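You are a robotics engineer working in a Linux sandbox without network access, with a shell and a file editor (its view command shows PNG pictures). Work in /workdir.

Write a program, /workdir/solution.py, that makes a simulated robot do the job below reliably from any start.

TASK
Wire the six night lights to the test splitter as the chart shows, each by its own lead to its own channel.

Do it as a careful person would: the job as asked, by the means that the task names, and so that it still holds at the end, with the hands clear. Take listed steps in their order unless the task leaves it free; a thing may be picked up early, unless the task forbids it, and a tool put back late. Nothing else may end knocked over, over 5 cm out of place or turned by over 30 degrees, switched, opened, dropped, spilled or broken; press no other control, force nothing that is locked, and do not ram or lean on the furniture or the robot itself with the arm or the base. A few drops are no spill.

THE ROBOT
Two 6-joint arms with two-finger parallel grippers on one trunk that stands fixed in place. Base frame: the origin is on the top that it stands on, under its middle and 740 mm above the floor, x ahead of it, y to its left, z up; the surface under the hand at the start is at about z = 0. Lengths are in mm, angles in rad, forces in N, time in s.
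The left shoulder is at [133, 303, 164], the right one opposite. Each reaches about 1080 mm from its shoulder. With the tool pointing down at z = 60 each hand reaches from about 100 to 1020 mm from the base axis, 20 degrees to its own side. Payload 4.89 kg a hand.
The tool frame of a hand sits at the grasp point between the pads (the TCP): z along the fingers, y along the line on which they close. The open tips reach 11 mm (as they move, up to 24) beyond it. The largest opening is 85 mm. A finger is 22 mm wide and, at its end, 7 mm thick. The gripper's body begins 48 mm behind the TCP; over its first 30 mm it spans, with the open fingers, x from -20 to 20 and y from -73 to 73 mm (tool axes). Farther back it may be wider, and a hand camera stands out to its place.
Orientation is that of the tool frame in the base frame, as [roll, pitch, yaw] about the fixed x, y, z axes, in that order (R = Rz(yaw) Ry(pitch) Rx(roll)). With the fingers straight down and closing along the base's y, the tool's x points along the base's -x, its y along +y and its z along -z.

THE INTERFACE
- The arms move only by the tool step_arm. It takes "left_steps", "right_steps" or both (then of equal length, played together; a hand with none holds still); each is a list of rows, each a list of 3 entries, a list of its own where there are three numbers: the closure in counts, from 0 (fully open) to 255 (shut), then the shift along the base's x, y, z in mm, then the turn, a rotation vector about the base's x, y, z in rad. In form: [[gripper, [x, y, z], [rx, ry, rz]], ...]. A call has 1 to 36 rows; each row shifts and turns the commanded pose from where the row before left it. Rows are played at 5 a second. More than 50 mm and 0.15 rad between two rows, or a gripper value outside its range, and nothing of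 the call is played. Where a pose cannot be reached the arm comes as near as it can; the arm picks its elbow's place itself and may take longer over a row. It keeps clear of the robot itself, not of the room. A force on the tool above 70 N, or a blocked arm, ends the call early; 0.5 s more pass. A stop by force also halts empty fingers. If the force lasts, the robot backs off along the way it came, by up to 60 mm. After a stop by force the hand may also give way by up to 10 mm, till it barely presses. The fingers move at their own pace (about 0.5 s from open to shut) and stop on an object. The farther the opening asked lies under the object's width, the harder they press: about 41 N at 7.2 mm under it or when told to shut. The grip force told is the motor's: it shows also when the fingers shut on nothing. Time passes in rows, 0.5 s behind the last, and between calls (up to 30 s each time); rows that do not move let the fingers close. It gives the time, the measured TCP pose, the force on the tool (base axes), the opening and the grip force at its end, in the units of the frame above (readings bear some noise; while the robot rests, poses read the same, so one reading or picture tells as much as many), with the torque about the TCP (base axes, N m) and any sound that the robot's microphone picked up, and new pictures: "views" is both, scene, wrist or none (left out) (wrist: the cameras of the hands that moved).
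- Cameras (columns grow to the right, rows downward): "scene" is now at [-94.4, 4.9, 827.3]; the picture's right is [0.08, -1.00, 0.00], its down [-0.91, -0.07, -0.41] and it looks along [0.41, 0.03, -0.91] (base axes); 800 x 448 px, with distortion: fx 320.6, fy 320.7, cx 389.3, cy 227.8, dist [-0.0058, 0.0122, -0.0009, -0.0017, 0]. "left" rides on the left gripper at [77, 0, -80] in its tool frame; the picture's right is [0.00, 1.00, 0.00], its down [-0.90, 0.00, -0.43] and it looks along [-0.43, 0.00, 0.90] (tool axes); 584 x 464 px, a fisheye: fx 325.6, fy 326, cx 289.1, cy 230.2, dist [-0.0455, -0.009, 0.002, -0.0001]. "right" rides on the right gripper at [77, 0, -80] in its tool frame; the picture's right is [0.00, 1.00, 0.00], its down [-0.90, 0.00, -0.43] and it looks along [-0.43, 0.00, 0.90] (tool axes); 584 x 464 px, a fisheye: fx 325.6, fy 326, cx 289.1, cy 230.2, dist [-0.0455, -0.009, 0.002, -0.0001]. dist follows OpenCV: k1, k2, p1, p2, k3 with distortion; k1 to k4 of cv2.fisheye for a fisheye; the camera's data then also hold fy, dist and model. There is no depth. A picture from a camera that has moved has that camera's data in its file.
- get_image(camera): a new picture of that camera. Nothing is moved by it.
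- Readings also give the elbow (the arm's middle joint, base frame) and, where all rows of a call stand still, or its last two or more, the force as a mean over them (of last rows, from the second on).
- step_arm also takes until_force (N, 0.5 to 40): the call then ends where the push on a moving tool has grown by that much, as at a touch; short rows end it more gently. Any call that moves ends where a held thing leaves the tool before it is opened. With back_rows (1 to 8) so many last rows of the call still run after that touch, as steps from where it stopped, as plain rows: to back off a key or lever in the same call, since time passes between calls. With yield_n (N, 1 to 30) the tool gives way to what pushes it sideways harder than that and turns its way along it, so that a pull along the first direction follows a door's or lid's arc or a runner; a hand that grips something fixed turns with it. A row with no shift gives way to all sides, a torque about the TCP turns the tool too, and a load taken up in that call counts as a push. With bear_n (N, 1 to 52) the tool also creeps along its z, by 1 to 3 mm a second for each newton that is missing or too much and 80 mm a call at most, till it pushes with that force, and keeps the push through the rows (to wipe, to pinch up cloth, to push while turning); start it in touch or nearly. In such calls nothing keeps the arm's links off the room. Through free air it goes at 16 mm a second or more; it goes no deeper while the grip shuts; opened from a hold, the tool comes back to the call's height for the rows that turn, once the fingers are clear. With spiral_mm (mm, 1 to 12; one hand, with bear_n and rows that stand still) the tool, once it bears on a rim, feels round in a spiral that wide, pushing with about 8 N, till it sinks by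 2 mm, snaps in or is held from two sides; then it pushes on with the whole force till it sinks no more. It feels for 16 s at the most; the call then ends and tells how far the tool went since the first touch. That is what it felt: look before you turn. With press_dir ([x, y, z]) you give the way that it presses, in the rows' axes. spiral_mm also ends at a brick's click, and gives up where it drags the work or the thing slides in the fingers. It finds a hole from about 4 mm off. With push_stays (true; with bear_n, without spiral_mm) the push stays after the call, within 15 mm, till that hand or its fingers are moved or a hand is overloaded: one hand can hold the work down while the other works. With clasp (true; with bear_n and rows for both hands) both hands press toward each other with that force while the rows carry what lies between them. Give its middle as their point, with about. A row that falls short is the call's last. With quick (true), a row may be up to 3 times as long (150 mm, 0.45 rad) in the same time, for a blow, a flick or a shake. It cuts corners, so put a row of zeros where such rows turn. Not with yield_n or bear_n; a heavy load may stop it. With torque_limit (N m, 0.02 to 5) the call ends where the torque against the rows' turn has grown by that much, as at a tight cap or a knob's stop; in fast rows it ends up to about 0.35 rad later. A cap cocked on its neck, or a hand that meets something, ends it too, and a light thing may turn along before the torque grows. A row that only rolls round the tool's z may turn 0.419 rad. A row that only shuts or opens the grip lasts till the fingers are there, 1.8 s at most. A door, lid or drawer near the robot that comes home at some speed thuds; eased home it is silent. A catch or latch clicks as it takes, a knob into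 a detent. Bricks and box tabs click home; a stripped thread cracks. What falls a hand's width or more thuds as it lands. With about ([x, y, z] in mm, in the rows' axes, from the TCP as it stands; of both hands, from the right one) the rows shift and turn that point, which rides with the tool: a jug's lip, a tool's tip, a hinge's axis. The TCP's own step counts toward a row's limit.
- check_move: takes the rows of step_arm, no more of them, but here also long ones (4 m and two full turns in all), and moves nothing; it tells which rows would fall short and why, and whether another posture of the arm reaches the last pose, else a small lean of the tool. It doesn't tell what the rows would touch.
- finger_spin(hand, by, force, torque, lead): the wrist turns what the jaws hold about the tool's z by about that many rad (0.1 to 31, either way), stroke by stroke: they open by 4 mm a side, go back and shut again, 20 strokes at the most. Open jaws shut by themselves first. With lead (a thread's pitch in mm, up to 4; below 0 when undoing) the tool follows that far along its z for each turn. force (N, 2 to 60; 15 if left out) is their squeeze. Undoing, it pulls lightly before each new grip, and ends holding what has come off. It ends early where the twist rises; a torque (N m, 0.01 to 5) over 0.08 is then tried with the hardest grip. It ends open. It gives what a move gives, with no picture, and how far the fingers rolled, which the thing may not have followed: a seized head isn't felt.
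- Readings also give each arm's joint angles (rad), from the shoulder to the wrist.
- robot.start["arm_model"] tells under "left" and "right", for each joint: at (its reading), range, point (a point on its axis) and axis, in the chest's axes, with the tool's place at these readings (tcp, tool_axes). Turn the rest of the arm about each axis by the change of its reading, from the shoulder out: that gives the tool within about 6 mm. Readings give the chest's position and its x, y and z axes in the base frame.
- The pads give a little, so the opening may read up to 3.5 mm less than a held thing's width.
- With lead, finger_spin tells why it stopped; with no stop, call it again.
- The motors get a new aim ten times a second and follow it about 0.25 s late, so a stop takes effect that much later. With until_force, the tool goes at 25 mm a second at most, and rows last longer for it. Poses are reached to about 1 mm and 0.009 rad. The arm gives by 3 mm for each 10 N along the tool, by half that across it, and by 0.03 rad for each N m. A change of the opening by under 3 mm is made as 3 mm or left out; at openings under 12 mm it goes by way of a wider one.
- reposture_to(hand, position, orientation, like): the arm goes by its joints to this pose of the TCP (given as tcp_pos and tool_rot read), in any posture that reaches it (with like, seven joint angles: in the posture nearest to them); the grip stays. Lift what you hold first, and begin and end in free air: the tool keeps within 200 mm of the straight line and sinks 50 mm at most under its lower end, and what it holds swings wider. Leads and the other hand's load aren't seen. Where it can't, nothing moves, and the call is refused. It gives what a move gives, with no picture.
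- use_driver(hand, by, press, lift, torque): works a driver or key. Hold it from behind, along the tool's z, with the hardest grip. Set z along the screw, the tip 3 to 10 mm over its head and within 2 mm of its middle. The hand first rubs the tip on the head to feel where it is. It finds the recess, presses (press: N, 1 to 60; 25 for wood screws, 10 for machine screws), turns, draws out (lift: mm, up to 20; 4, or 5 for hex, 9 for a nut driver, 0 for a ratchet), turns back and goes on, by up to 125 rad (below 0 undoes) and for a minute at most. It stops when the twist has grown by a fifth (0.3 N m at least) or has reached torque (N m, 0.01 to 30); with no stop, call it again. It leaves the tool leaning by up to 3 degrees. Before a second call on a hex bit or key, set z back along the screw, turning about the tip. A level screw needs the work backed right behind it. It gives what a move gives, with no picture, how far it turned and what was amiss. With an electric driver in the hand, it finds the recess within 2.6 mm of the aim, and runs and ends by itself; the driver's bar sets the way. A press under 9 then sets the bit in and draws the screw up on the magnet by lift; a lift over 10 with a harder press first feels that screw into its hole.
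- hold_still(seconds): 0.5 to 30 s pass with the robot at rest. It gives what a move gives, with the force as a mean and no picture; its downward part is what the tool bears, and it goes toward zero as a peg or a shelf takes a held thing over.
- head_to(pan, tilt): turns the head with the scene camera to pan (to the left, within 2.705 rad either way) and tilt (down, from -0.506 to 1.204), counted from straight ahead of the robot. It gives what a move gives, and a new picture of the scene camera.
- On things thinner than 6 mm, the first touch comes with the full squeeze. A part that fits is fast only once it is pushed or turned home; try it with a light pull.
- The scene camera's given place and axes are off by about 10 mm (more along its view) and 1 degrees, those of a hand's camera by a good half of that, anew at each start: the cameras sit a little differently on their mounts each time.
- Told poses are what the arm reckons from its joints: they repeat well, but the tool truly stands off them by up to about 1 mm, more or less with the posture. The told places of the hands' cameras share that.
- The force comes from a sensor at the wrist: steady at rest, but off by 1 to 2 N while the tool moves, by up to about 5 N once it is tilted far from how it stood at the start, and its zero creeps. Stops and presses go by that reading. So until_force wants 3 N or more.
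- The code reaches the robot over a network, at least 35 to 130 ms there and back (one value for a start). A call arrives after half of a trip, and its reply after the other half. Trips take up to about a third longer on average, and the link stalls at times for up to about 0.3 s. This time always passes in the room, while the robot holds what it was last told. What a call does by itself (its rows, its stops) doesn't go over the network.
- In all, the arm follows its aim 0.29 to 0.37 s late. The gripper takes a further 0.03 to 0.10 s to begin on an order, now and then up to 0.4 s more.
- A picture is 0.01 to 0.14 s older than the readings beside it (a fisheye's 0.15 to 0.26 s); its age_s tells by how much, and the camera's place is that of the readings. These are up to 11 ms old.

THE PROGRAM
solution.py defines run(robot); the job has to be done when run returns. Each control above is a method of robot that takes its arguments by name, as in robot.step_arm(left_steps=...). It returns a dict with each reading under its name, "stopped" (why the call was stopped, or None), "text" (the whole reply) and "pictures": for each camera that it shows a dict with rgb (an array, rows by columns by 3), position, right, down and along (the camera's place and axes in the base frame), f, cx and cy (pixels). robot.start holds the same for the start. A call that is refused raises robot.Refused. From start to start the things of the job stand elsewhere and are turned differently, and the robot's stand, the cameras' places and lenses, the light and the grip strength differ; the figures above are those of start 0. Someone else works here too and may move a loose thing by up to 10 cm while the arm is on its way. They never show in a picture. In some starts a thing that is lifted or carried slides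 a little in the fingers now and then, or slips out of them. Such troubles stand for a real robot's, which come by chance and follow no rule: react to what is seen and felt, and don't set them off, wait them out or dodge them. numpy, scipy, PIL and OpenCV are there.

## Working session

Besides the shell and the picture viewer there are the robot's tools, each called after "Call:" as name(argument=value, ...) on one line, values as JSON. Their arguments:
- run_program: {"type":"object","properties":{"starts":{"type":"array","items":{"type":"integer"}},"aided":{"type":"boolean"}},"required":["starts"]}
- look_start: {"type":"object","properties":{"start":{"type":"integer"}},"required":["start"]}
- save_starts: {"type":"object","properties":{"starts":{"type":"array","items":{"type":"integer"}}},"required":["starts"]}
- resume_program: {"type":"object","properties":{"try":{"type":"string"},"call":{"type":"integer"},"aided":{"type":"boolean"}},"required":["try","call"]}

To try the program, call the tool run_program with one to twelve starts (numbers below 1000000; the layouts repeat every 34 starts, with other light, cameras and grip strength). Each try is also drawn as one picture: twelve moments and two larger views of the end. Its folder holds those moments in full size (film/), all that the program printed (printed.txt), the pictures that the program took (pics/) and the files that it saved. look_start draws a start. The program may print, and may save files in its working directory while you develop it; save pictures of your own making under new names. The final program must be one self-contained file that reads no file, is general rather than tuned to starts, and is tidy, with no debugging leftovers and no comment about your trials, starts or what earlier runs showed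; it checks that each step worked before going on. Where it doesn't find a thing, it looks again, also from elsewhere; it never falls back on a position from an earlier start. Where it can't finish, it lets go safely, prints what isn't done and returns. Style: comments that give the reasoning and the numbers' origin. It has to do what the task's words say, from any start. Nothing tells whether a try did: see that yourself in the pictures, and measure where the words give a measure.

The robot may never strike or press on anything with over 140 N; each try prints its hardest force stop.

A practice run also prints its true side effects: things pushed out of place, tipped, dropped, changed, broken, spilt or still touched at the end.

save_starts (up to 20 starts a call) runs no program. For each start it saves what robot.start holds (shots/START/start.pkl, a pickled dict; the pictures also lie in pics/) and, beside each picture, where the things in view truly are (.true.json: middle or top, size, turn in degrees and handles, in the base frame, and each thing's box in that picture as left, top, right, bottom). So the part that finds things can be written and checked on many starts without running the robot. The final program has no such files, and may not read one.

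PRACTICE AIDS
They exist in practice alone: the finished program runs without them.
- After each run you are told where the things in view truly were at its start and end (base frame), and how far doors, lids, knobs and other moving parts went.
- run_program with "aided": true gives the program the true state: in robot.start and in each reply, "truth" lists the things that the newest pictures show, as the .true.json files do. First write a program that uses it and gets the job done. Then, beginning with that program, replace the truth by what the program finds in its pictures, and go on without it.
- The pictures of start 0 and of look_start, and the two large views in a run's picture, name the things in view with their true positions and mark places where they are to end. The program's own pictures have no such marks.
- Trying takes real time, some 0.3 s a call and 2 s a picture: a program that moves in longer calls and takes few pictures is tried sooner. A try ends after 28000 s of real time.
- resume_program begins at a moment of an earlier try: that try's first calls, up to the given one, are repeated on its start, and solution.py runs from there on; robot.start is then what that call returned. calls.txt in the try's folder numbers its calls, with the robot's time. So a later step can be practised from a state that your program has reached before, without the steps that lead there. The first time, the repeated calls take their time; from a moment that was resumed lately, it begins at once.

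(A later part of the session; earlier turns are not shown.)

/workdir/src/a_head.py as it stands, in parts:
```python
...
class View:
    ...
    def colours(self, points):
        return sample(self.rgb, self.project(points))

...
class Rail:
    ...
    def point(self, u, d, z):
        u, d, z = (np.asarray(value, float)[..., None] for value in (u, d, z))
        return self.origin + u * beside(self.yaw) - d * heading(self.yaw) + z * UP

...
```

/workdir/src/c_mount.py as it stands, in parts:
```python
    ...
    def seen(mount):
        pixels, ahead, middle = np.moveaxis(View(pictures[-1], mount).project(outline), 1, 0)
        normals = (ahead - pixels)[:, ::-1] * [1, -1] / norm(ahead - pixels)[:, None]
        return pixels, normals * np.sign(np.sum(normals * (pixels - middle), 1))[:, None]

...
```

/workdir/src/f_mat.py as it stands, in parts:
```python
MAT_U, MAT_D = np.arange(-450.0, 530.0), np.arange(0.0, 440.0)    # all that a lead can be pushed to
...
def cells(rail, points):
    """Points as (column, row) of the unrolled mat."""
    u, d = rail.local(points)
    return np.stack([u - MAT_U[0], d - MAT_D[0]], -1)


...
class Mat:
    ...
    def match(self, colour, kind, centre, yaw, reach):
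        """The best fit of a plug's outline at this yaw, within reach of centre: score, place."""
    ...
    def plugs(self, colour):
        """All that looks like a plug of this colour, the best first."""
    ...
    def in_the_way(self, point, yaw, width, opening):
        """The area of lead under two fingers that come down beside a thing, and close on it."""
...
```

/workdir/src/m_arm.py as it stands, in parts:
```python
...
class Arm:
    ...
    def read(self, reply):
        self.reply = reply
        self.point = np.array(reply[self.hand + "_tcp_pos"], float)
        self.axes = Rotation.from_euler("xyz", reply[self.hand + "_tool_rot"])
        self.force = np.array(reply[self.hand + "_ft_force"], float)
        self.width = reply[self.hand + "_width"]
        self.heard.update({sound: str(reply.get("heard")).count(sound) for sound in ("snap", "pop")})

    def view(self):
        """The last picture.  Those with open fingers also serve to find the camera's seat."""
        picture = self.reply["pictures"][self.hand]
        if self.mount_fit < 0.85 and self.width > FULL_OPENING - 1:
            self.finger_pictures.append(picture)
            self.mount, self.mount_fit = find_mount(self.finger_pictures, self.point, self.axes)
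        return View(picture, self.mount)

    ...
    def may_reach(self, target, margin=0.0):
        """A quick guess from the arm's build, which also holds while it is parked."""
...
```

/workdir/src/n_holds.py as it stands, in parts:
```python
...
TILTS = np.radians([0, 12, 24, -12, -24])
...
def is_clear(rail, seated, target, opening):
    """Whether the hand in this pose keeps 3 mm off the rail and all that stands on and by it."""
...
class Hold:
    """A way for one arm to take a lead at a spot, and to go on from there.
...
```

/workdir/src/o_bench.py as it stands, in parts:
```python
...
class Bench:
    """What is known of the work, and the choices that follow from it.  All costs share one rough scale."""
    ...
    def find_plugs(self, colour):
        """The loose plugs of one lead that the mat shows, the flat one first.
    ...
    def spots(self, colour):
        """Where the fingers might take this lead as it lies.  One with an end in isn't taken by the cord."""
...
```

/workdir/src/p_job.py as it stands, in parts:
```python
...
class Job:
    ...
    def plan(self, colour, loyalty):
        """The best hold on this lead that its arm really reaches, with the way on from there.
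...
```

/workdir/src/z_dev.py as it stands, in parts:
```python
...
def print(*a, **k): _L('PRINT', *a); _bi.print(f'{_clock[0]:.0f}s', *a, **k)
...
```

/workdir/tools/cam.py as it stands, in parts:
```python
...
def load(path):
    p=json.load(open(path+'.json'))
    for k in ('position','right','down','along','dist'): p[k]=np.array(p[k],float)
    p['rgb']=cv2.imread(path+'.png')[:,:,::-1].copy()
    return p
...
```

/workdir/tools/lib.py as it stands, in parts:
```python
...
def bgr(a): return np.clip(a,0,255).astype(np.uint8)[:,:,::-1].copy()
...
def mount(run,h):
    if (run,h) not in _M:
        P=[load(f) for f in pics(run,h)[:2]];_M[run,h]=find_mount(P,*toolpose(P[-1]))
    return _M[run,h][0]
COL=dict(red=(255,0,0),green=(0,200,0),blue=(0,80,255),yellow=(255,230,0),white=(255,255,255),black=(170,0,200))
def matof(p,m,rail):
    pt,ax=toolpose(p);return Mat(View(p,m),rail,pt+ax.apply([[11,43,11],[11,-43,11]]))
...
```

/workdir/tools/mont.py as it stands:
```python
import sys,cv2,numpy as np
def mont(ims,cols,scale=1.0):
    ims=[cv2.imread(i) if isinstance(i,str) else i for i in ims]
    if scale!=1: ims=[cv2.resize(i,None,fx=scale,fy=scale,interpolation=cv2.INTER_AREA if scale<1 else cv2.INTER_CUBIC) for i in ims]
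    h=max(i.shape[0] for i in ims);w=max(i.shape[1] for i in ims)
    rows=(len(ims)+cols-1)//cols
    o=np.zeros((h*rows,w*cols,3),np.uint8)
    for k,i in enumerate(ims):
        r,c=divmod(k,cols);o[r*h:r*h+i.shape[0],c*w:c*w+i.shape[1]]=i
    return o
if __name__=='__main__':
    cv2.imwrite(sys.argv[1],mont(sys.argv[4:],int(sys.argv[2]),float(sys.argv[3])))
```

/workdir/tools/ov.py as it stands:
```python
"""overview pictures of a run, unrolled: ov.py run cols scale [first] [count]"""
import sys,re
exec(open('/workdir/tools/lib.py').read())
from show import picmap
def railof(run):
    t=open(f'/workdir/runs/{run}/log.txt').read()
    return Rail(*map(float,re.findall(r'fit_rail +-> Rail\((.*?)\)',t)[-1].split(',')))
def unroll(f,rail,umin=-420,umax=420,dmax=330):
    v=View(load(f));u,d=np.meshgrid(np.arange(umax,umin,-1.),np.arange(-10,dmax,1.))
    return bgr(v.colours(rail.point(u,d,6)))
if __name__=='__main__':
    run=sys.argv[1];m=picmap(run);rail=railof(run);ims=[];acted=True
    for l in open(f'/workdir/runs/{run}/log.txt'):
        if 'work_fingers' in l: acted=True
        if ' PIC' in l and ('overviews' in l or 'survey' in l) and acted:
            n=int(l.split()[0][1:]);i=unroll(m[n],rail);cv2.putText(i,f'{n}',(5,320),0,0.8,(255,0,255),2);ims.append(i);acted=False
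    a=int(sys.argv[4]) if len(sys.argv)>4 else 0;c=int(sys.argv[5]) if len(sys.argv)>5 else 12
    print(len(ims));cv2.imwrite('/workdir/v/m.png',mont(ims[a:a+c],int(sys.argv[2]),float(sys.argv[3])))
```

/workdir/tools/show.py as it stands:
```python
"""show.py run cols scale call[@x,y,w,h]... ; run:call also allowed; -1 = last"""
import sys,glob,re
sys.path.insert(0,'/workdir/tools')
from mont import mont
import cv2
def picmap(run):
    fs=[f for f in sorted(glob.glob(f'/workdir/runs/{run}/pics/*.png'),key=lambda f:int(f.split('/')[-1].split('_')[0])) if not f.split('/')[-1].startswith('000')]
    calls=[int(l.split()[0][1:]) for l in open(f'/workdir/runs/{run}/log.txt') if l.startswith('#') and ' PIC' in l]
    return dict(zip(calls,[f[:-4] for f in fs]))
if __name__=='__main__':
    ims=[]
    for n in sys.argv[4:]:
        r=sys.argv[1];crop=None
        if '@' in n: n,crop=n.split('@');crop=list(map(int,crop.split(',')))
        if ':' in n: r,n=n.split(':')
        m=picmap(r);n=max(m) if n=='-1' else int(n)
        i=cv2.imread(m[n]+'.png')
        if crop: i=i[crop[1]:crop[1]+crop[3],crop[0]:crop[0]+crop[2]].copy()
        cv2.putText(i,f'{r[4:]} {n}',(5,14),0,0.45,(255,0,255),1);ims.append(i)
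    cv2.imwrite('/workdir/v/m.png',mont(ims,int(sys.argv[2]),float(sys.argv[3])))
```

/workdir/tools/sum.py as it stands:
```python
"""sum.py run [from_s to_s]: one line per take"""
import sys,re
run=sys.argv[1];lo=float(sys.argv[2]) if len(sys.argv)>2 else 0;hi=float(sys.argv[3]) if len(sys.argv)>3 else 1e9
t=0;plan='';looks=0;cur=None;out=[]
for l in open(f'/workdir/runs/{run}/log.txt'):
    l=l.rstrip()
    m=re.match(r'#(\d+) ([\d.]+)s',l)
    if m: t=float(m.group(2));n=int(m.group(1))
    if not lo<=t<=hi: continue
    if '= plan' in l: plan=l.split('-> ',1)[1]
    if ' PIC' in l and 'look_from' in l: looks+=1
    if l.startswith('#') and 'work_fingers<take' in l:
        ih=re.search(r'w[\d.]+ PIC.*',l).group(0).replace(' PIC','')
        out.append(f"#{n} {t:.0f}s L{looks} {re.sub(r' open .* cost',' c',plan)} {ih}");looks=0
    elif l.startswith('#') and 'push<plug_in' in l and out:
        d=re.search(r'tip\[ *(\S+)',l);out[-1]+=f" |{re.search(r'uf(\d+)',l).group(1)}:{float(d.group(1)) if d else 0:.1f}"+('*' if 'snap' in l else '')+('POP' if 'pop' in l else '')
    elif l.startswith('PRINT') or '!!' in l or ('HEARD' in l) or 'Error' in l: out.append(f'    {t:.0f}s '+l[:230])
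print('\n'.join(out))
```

View /workdir/v/m.png

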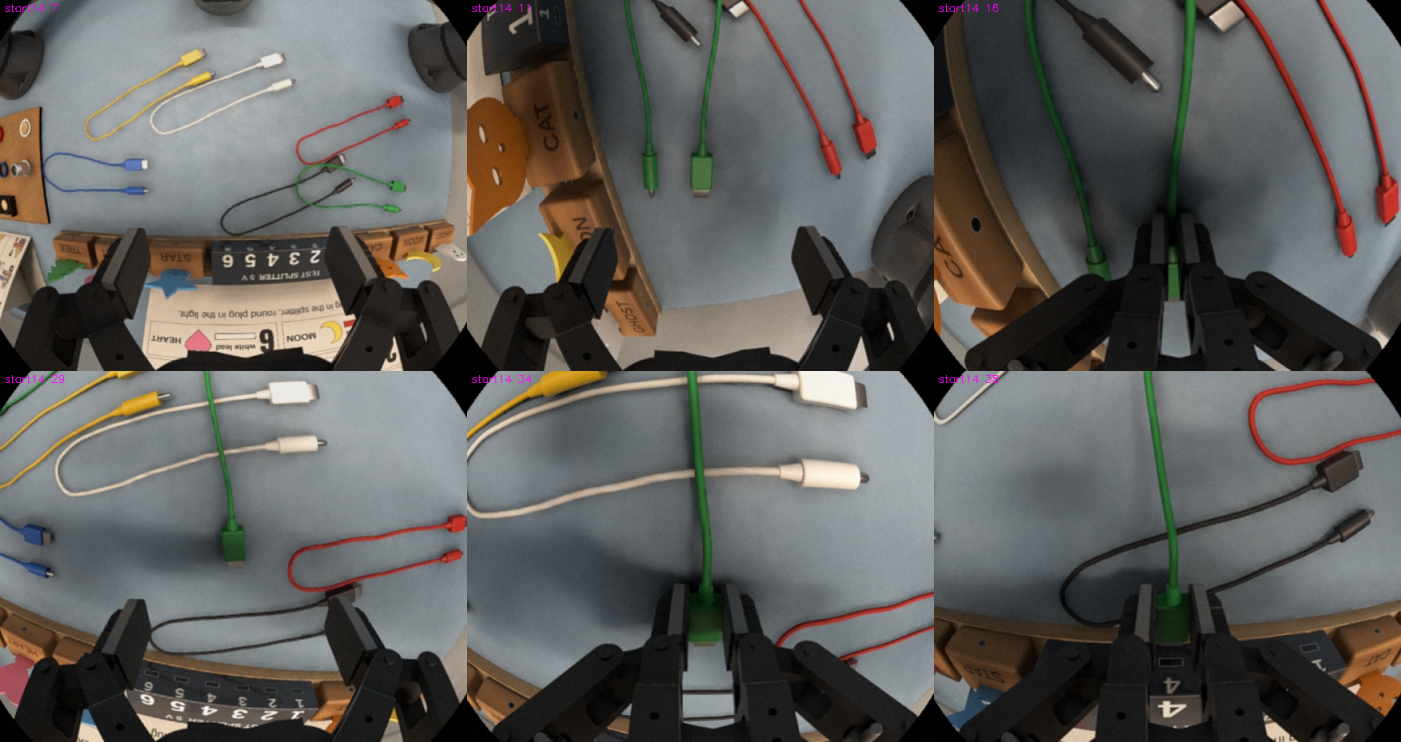

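```bash
cd /workdir && sed -n '7,32p' runs/016_start14/log.txt | cut -c1-230; python3 tools/sum.py 014_start14 0 300 | cut -c1-180; grep -m12 "= plan\|find_plugs.*green" runs/014_start14/log.txt | cut -c1-200
```

```text
   = find_mount  -> [[-3.58  3.22  0.93 -0.    0.01  0.  ] 0.96]
   = fit_rail  -> Rail(394.77,79.81,-0.00059)
#7 21.8s move<look_from<scan<survey r [294.6  10.  279.4] F[0.5 1.4 1.2] w85.2 PIC
   = find_plugs  -> [<blue flat [ 281. -140.] 89 s0.76 err[-2.8,-0.2,0] z6> <blue round [ 321. -139.] 89 s0.81 err[-0.9,0.3,0] z6>]
   = find_plugs  -> [<black round [318. 185.] 120 s0.79 err[-0.6,0.9,-1] z6>]
   = find_plugs  -> [<red flat [174. 287.] 113 s0.83 err[0.2,-0.1,0] z6> <red round [211. 303.] 113 s0.75 err[0.6,0.3,0] z6>]
   = find_plugs  -> [<green flat [320. 298.] 80 s0.83> <green round [359. 291.] 79 s0.81>]
   = find_plugs  -> [<yellow flat [125. -48.] 117 s0.78 err[0.0,-0.6,2] z6> <yellow round [158. -33.] 113 s0.77 err[0.0,-0.2,1] z6>]
   = find_plugs  -> [<white flat [129.  69.] 114 s0.70 err[0.8,0.8,2] z6> <white round [167.  83.] 112 s0.82 err[0.5,0.6,-0] z6>]
   = next_lead  -> green
   = plan  -> <right green flat ->3 at [319.5 295.4  25.5] yaw 80 tilt 0 open 25.0 shift -2.5 cost 0.0 land [ 102. -196.] tc4.8>
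#11 29.6s move<look_from<scan<close_in r [319.6 294.8 110.5] F[0.3 0.8 0.3] w85.2 PIC
   = find_plugs  -> [<green flat [321. 299.] 78 s0.86> <green round [360. 292.] 79 s0.83>]
   = plan  -> <right green cord-flat ->None at [315.  270.9  22.7] yaw 78 tilt 0 open 14.0 shift 0.0 cost 34.8 land [ 161. -230.] tc4.3>
#14 32.8s move<take r [315.2 271.   48.1] F[0.3 1.1 0.2] w13.9
#15 34.8s feel<take r [315.1 271.   24.3] F[-0.6  0.1  3.7] w13.9 uf6
#16 36.2s work_fingers<take r [315.3 271.1  24.2] F[0.5 1.4 2.9] w6.8 PIC
#17 74.2s move<carry r [ 203.7 -229.2  478.3] F[0.3 1.8 0.9] w6.8 uf6
#18 79.2s move<_devstep r [197.3  43.4  51.4] F[-0.7  0.5  0.6] w6.8
#19 82.3s move<carry<set_down r [224.8  54.5  79.6] F[-0.4  1.  -0.1] w6.8 uf6
#20 83.5s move<set_down r [224.7  55.4  43.1] F[0.7 0.8 0. ] w6.8
#21 85.5s feel<set_down r [224.5  55.   24.3] F[0.1 1.3 0.9] w6.8 uf5 STOP
#22 86.8s work_fingers<let_go<set_down r [224.5  54.9  24.4] F[0.4 1.2 0.7] w13.9
#23 88.2s move<rise<let_go<set_down r [224.7  55.1 109.4] F[0.7 0.4 0. ] w13.9
#25 90.7s move<look_from<scan<survey r [ 294.4 -120.1  279.9] F[ 0.4  1.7 -0.7] w85.2 PIC
   = find_plugs  -> [<blue flat [ 280. -139.] 90 s0.83 err[-1.9,0.8,1] z6> <blue round [ 320. -138.] 90 s0.84 err[0.0,0.7,1] z6>]
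#18 36s L3 <right green cord ->None at [314.8 268.7  22.7] yaw 77 tilt 0 c 30.7 land [ 116. -202.] tc3.5> w6.0
    36s PRINT Trying again: the fingers are 6.0 mm apart, not on the green lead.
#35 60s L3 <right green flat ->3 at [318.6 286.5  27.1] yaw 80 tilt 24 c 2.1 land [ 103. -196.] tc4.8> w17.2 |12:2.9 |19:6.1 |27:8.1*
#56 102s L2 <right black round ->6 at [318.6 184.1  25.5] yaw 120 tilt 0 c 6.0 land [173. 140.] tc5.7> w12.1 inhand[-1.4  0.7 20.1] tilt90 |12:5.7 |19:8.7*
#79 140s L2 <right black round ->6 at [378.6 417.7  52.5] yaw 0 tilt 0 c 9.0 land [ 44. 169.] tc10.9> w12.1 inhand[-1.7  0.3 19.4] tilt89
    142s #80 141.6s move<pull_out r [358.7 417.7  52.9] F[ 0.4  1.2 -0.3] w12.1 HEARD pop |12:5.5 |19:9.8*
#100 182s L2 <right black flat ->1 at [134.3 170.9  25.5] yaw -106 tilt 0 c 0.0> w16.8 inhand[-3.  -0.4 19.1] tilt90 |12:3.9 |19:8.0*
#123 217s L3 <right blue round ->8 at [ 321.1 -139.5   25.5] yaw 89 tilt 0 c 6.0 land [55. 69.] tc4.2> w12.1 inhand[-1.4  0.1 19.3] tilt90 |12:4.3 |19:5.4 |27:9.6*
#138 249s L1 <right blue round ->8 at [ 321.1 -139.5   25.5] yaw 89 tilt 0 c 6.0 land [55. 69.] tc4.2> w17.2 inhand[-1.  -0.4 19.3] tilt90
    252s #139 251.8s move<_devstep r [340.3 126.3  52.6] F[0.5 1.3 0.4] w17.2 HEARD pop
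    254s PRINT yanked 1
#165 288s L5 <right black flat ->1 at [354.6 144.4  26.9] yaw -41 tilt 12 c 1.4> w16.8 inhand[-5.2 -0.3 21.8] tilt90 |12:0.4 |19:7.9*
   = find_plugs  -> [<green flat [319. 297.] 80 s0.84> <green round [358. 290.] 80 s0.83>]
   = plan  -> <right green flat ->3 at [318.7 294.5  25.5] yaw 80 tilt 0 open 25.0 shift -2.5 cost 0.0 land [ 103. -196.] tc5.0>
   = find_plugs  -> [<green flat [321. 299.] 78 s0.84> <green round [360. 292.] 79 s0.83>]
   = plan  -> <right green cord ->None at [314.8 268.7  22.7] yaw 77 tilt 0 open 14.0 shift 0.0 cost 30.7 land [ 116. -202.] tc3.5>
   = find_plugs  -> [<green flat [321. 298.] 79 s0.83> <green round [359. 291.] 79 s0.80>]
   = plan  -> <right green flat ->3 at [320.1 295.3  25.5] yaw 79 tilt 0 open 25.0 shift -2.5 cost 0.0 land [ 103. -196.] tc4.8>
   = find_plugs  -> [<green flat [322. 299.] 78 s0.85> <green round [361. 292.] 78 s0.85>]
   = plan  -> <right green cord ->None at [308.7 242.1  22.7] yaw 74 tilt 0 open 14.0 shift 0.0 cost 30.7 land [ 161. -230.] tc4.7>
   = find_plugs  -> [<green flat [321. 298.] 80 s0.85> <green round [360. 292.] 79 s0.85>]
   = plan  -> <right green flat ->3 at [318.6 286.5  27.1] yaw 80 tilt 24 open 25.0 shift -2.5 cost 2.1 land [ 103. -196.] tc4.8>
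   = find_plugs  -> [<green round [ 114. -171.] -119 s0.84>]
   = plan  -> <right black round ->6 at [318.  182.   25.5] yaw 120 tilt 0 open 20.0 shift -2.5 cost 6.0 land [173. 140.] tc5.8>
```

```bash
cd /workdir && cat > tools/why.py <<'EOF'
"""why.py run:call colour : the holds at one picture, and why spots are dropped"""
import sys
exec(open('/workdir/tools/lib.py').read())
from show import picmap
from ov import railof
def bench_at(run,n,seated=()):
    f=picmap(run)[int(n)];h=f.split('_')[-1];rail=railof(run)
    st=pickle.load(open(f'/workdir/shots/{int(run.split("start")[1])%34}/start.pkl','rb'))
    class R: start=st
    b=Bench([Arm(R,'left'),Arm(R,'right')],rail,{'blue':(0,8),'black':(1,6),'red':(2,7),'green':(3,11),'yellow':(4,9),'white':(5,10)})
    b.mat=matof(load(f),mount(run,h),rail);b.seated=set(seated);return b
if __name__=='__main__':
  ims=[]
  for a in sys.argv[1:]:
    run,n,c=a.split(':');b=bench_at(run,n);b.plugs[c]=b.find_plugs(c)
    for s in b.spots(c):
        if s.plug and s.cost==0:
            o=[]
            for arm in b.arms:
              for t in TILTS:
                h=Hold(arm,c,s,t);o.append(''.join(k if v else '-' for k,v in zip('rRcC',(arm.may_reach(h.pose),arm.may_reach(h.hover),is_clear(b.rail,[],h.pose,s.opening),is_clear(b.rail,[],h.hover,85)))))
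            print(a,s.kind,s.point,round(np.degrees(s.yaw)),'covered',b.mat.in_the_way(s.point,s.yaw,s.width,s.opening),*o)
    M=b.mat;A=bgr(M.view.colours(M.rail.point(MAT_U[None],MAT_D[:,None],6)));B=np.zeros(A.shape,np.float32)
    for k,s in M.shares.items(): B+=np.minimum(s,M.clutter)[...,None]*np.array(COL[k])
    B=bgr(B+40*M.seen[...,None]);q=cells(b.rail,b.plugs[c][0].centre if b.plugs[c] else M.view.position).astype(int)
    for I in (A,B): ims.append(cv2.copyMakeBorder(I,100,100,100,100,0)[q[1]+30:q[1]+170,q[0]+20:q[0]+180][:,::-1])
  cv2.imwrite('/workdir/v/m.png',mont(ims,4,2.2))
EOF
python3 tools/why.py 016_start14:11:green
```

```text
016_start14:11:green flat [320.38 296.07   6.  ] 78 covered 50 rRcC rRcC rRcC rRcC rRcC rRcC rRcC rRcC rRcC r-cC
016_start14:11:green round [359.22 288.96   6.  ] 79 covered 4 rR-C rR-C rR-C rR-C rR-- rR-C rR-C rR-C rR-C r---
```

View /workdir/v/m.png

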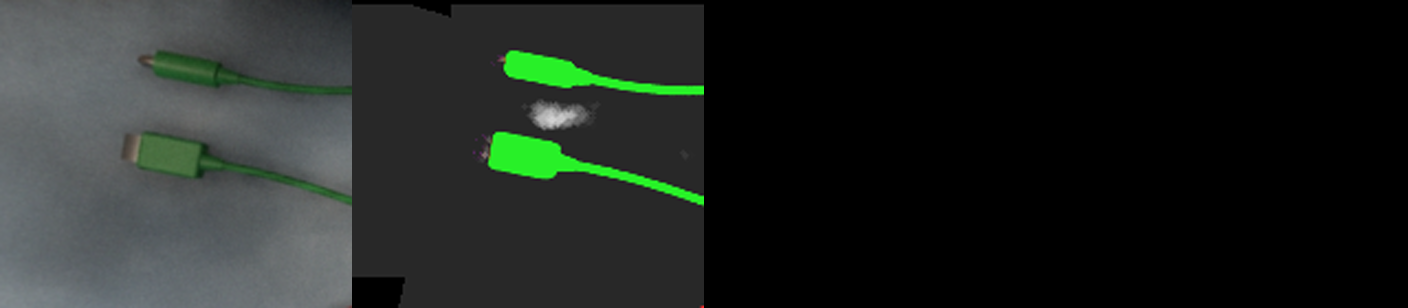

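```bash
cd /workdir && python3 - <<'EOF' > v/cordholds.txt
import glob,re
for f in sorted(glob.glob('/workdir/runs/01[346]_*/log.txt')):
    run=f.split('/')[-2];pic=None;plan=None;seen=set();bad=False
    for l in open(f):
        if l.startswith('#') and ' PIC' in l and 'scan' in l: pic=int(l.split()[0][1:])
        if '= plan' in l: plan=l;ppic=pic
        if 'press_home' in l and run<'015': break
        if 'work_fingers<take' in l and 'press_home' not in l and plan and ' cord' in plan:
            c=plan.split()[4]
            if c not in seen: seen.add(c);print(f'{run}:{ppic}:{c}')
EOF
cat v/cordholds.txt | tr '\n' ' '; echo; python3 tools/why.py $(cat v/cordholds.txt) | cut -c1-150
```

```text
013_start0:118:white 013_start26:32:yellow 013_start5:214:white 014_start1:197:white 014_start14:11:green 014_start30:210:red 014_start4:326:white 014_start9:177:white 016_start14:11:green 016_start3:382:white 016_start35:197:white 016_start38:408:white 016_start43:182:white 016_start59:73:blue 016_start59:207:yellow 016_start64:316:red 
013_start0:118:white flat [187.63 188.27   6.  ] 96 covered 108 rRcC rRcC rRcC --cC --cC rRcC rRcC rRcC rRcC rRcC
013_start0:118:white round [232.74 192.42   6.  ] 94 covered 61 rRcC rRcC rRcC -RcC --cC rRcC rRcC rRcC rRcC rRcC
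013_start26:32:yellow flat [ 226.46 -135.69    6.  ] 95 covered 133 rRcC rRcC rRcC rRcC rRcC rRcC rRcC -RcC rRcC rRcC
013_start26:32:yellow round [ 226.46 -135.8     6.  ] 95 covered 77 rRcC rRcC rRcC rRcC rRcC rRcC rRcC -RcC rRcC rRcC
013_start5:214:white flat [277.16 387.02   6.  ] 127 covered 206 -RcC rRcC rRcC --cC --cC rRcC rRcC rRcC rRcC r-cC
013_start5:214:white round [277.01 387.45   6.  ] 127 covered 164 -RcC rRcC rRcC --cC --cC rRcC rRcC rRcC rRcC r-cC
014_start1:197:white flat [191.63 451.99   6.  ] 108 covered 0 --cC --cC --cC --cC --cC rRcC rRcC rRcC --cC --cC
014_start1:197:white round [229.93 464.92   6.  ] 105 covered 0 --cC --cC -RcC --cC -RcC r-cC rRcC rRcC --cC --cC
014_start14:11:green flat [320.83 295.95   6.  ] 78 covered 59 rRcC rRcC rRcC rRcC rRcC rRcC rRcC rRcC rRcC r-cC
014_start14:11:green round [359.25 288.45   6.  ] 80 covered 16 rR-C rR-C rR-C rR-C rR-- rR-C rR-C rR-C rR-C r---
014_start30:210:red flat [308.52 328.45   6.  ] -32 covered 200 rRcC --cC --cC rRcC rRcC rRcC rRcC rRcC rRcC rRcC
014_start30:210:red round [308.21 328.18   6.  ] -30 covered 283 rRcC --cC --cC rRcC rRcC rRcC rRcC rRcC rRcC rRcC
014_start4:326:white flat [189.26 499.44   6.  ] 92 covered 0 --cC --cC --cC --cC -RcC --cC rRcC rRcC --cC --cC
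014_start4:326:white round [226.13 497.44   6.  ] 94 covered 0 --cC --cC --cC -RcC -RcC --cC rRcC rRcC --cC --cC
014_start9:177:white flat [244.32 642.4    6.  ] 115 covered 213 rRcC rRcC rRcC rRcC rRcC --cC --cC --cC --cC --cC
016_start14:11:green flat [320.38 296.07   6.  ] 78 covered 50 rRcC rRcC rRcC rRcC rRcC rRcC rRcC rRcC rRcC r-cC
016_start14:11:green round [359.22 288.96   6.  ] 79 covered 4 rR-C rR-C rR-C rR-C rR-- rR-C rR-C rR-C rR-C r---
016_start3:382:white round [ 192.03 -163.77    6.  ] -87 covered 0 rRcC rRcC rRcC rRcC rRcC rRcC rRcC rRcC -RcC --cC
016_start35:197:white flat [192.07 452.36   6.  ] 107 covered 0 --cC --cC --cC --cC --cC rRcC rRcC rRcC --cC --cC
016_start35:197:white round [230.36 464.89   6.  ] 105 covered 0 --cC --cC -RcC --cC -RcC r-cC rRcC rRcC --cC --cC
016_start38:408:white flat [187.45 500.21   6.  ] 79 covered 0 --cC --cC --cC --cC -RcC --cC r-cC --cC --cC --cC
016_start38:408:white round [226.41 491.82   6.  ] 76 covered 7 --cC --cC --cC -RcC rRcC --cC rRcC rRcC --cC --cC
016_start43:182:white flat [220.1  611.14   6.  ] 139 covered 70 -RcC -RcC rRcC -RcC rRcC --cC --cC --cC --cC --cC
016_start43:182:white round [235.17 680.61   6.  ] 132 covered 46 rRcC rRcC rRcC rRcC rRcC --cC --cC --cC --cC --cC
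016_start59:73:blue round [406.64 193.96   6.  ] 104 covered 0 rR-C rR-- rR-- rR-C rR-C rR-C rR-- rR-- rR-C rR-C
016_start59:207:yellow round [188.16 365.33   6.  ] 84 covered 0 --cC --cC -RcC --cC --cC rRcC rRcC rRcC rRcC r-cC
016_start64:316:red round [ 431.82 -174.77    6.  ] -93 covered 0 rR-- rR-- rR-- rR-- rR-- rR-- rR-- rR-- rR-- rR--
```

View /workdir/v/m.png

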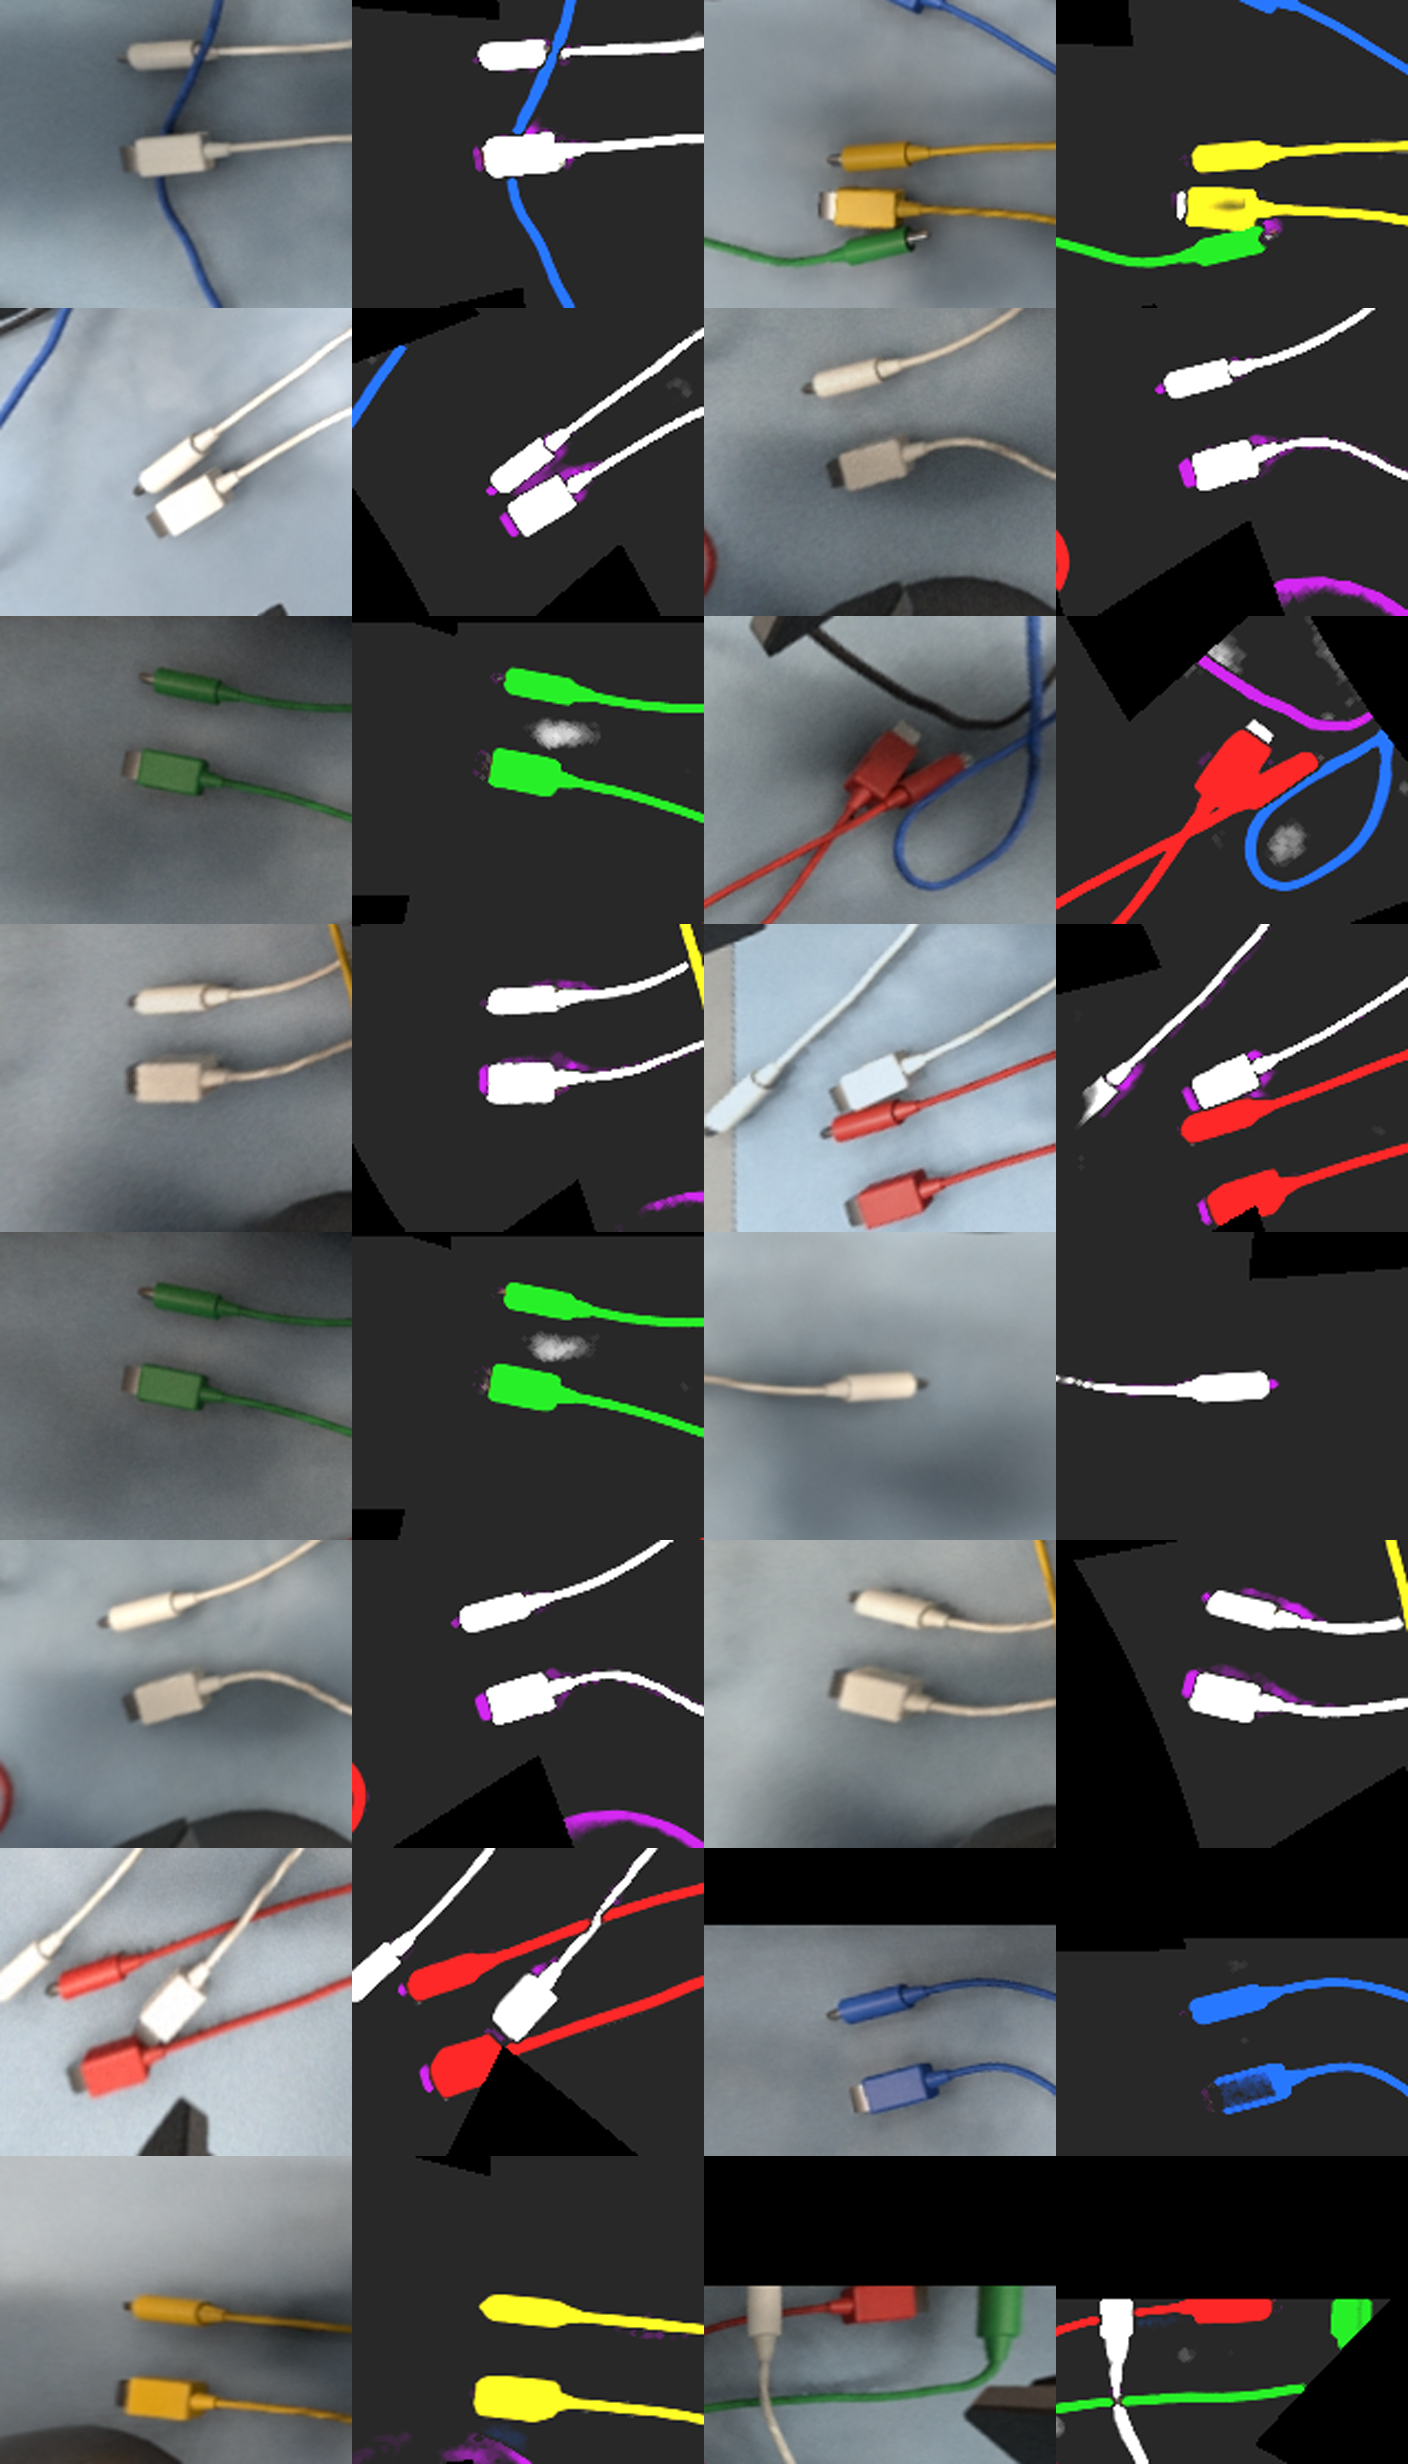

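```bash
cd /workdir && python3 - <<'EOF'
import glob,re,subprocess
for run in sorted(r.split('/')[-1] for r in glob.glob('/workdir/runs/01[1-6]_*')):
    try: out=subprocess.run(['python3','tools/sum.py',run],capture_output=True,text=True).stdout
    except Exception: continue
    hist={}
    for l in out.splitlines():
        m=re.match(r'#(\d+) (\d+)s L\d+ <(\w+) (\w+) (\S+) ->(\S+) .*?> w(\S+)(.*)',l)
        if not m or ' L1 ' in l: continue
        c=m[4];t=re.search(r'tilt(\d+)',m[8])
        hist.setdefault(c,[]).append(f"{m[5]}{'>N' if m[6]=='None' else ''}{'^' if ' land ' in l else ''}({m[7]}{','+t[1] if t else ''})")
    for c,h in hist.items():
        if any('>N' in x for x in h): print(run[:3],run[9:],c,*h[:9])
EOF
```

```text
013 0 white cord>N^(2.3) flat^(16.8,90) round(12.0,90)
013 11 red round>N^(12.2,90) flat^(17.1,90) round(12.2,90)
013 13 black round>N^(11.9,90) flat^(17.3,90) flat^(17.3,94) round(11.5,99)
013 26 yellow cord>N^(2.4) flat^(17.1,90) round(11.9,90)
013 26 black round>N(11.9,90) flat^(16.8,90) round(11.5,90)
013 5 white cord>N^(3.0) round^(11.5,93) flat(16.6,90)
014 1 black flat^(17.2,90) round(11.6,90) round^(11.6,90) cord>N(0.8) cord>N(7.2) cord>N(1.2) round^(12.0,90)
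014 1 white cord>N(2.4) round^(12.0,90) flat(16.8,90)
014 12 black flat^(18.8,90) cord>N^(2.9) round^(11.6,90) flat>N^(17.1,90)
014 13 black round>N^(11.9,90) flat>N^(17.3,90) flat^(17.3,84) flat^(17.3,87) round(11.5,100) round(11.5,91)
014 13 white round^(11.9,90) flat^(16.9,79) cord>N(6.1) cord>N(2.2) flat^(16.9,90) cord>N(10.8)
014 14 green cord>N^(6.0) flat^(17.2) round(12.1)
014 17 black flat^(16.8,90) round(11.6,90) round^(12.0,90) cord>N(1.5)
014 17 green flat^(16.8) round(12.0) cord>N^(1.3)
014 17 white round^(12.0,90) flat(16.8,90) flat^(17.2,90) cord>N^(1.5)
014 23 yellow flat^(16.8,90) round^(12.1,90) cord>N^(2.4) cord>N^(2.0) round^(11.6,86) flat(16.8,82)
014 23 white cord>N^(2.4)
014 25 yellow cord>N^(2.8) flat^(17.2,90) round(11.6,91)
014 3 blue cord>N^(6.8) cord>N^(1.9)
014 30 black flat^(16.8,90) flat^(17.2,90) round(12.0,90) round^(12.0,90) cord>N^(2.0) cord>N^(17.2)
014 30 red cord>N^(2.3) flat^(17.2,89) round(12.0,90)
014 4 white cord>N(2.1) round^(11.5,90) round^(11.5,91) round^(11.5,90) round^(11.5,90) flat(16.8,90)
014 9 white cord>N^(2.4) round^(12.1,91) round^(12.1,90) round^(11.7,91) flat(10.8,90) round^(12.1,90) round^(12.1,91) round^(12.1,91) round^(12.1,90)
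016 14 green cord-flat>N^(6.8) flat^(16.8) flat^(16.8) round^(12.1) flat(17.2) round^(12.1) flat(16.8) flat(16.8) round^(12.1)
016 3 black round>N^(12.2,90) round>N^(11.8,90) round^(12.2,90) flat>N(17.1,90) flat(19.4,90) flat(17.9,89) flat(17.5,89)
016 3 white flat^(16.7,90) cord-round>N^(2.7) flat^(17.1,85) round(11.8,90)
016 3 blue round>N^(12.2,90) round^(11.8,91) flat(17.1,90)
016 35 black flat^(17.2,90) round>N(11.9,90) round(11.9,90)
016 35 white cord-round>N(2.3) round^(11.6,90) round^(11.6,90) flat(16.8,89)
016 38 white cord-round>N(2.8) cord-round>N(2.0) round^(11.5,66) flat^(19.2,90) flat^(20.0,90) flat^(19.5,90) round^(11.2,67) round^(10.8,72) flat^(19.2,90)
016 43 white cord-round>N^(2.0) cord-flat>N^(1.6) round^(12.0,90) round^(12.0,66) round^(12.0,90) round^(11.6,90) round^(11.6,90) round^(11.6,90) round^(0.0)
016 43 red flat>N^(16.8,90) flat^(17.2,99) flat^(16.8,87) round(12.0,90)
016 59 blue cord-round>N(5.6) round^(12.0,88) flat(16.8,86)
016 59 yellow cord-round>N^(2.8) round^(12.0,90) flat(16.8,90)
016 59 red flat>N^(16.8,90) flat^(16.8,100) round^(12.0,90) flat(16.8,90)
016 64 black flat^(16.8,90) round>N(11.5,90) round(11.5,86)
016 64 red flat^(11.5,90) flat^(11.5,90) cord-round>N^(1.6) round^(11.5,60) round^(0.0) flat^(17.2,90) round(11.5,99)
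```

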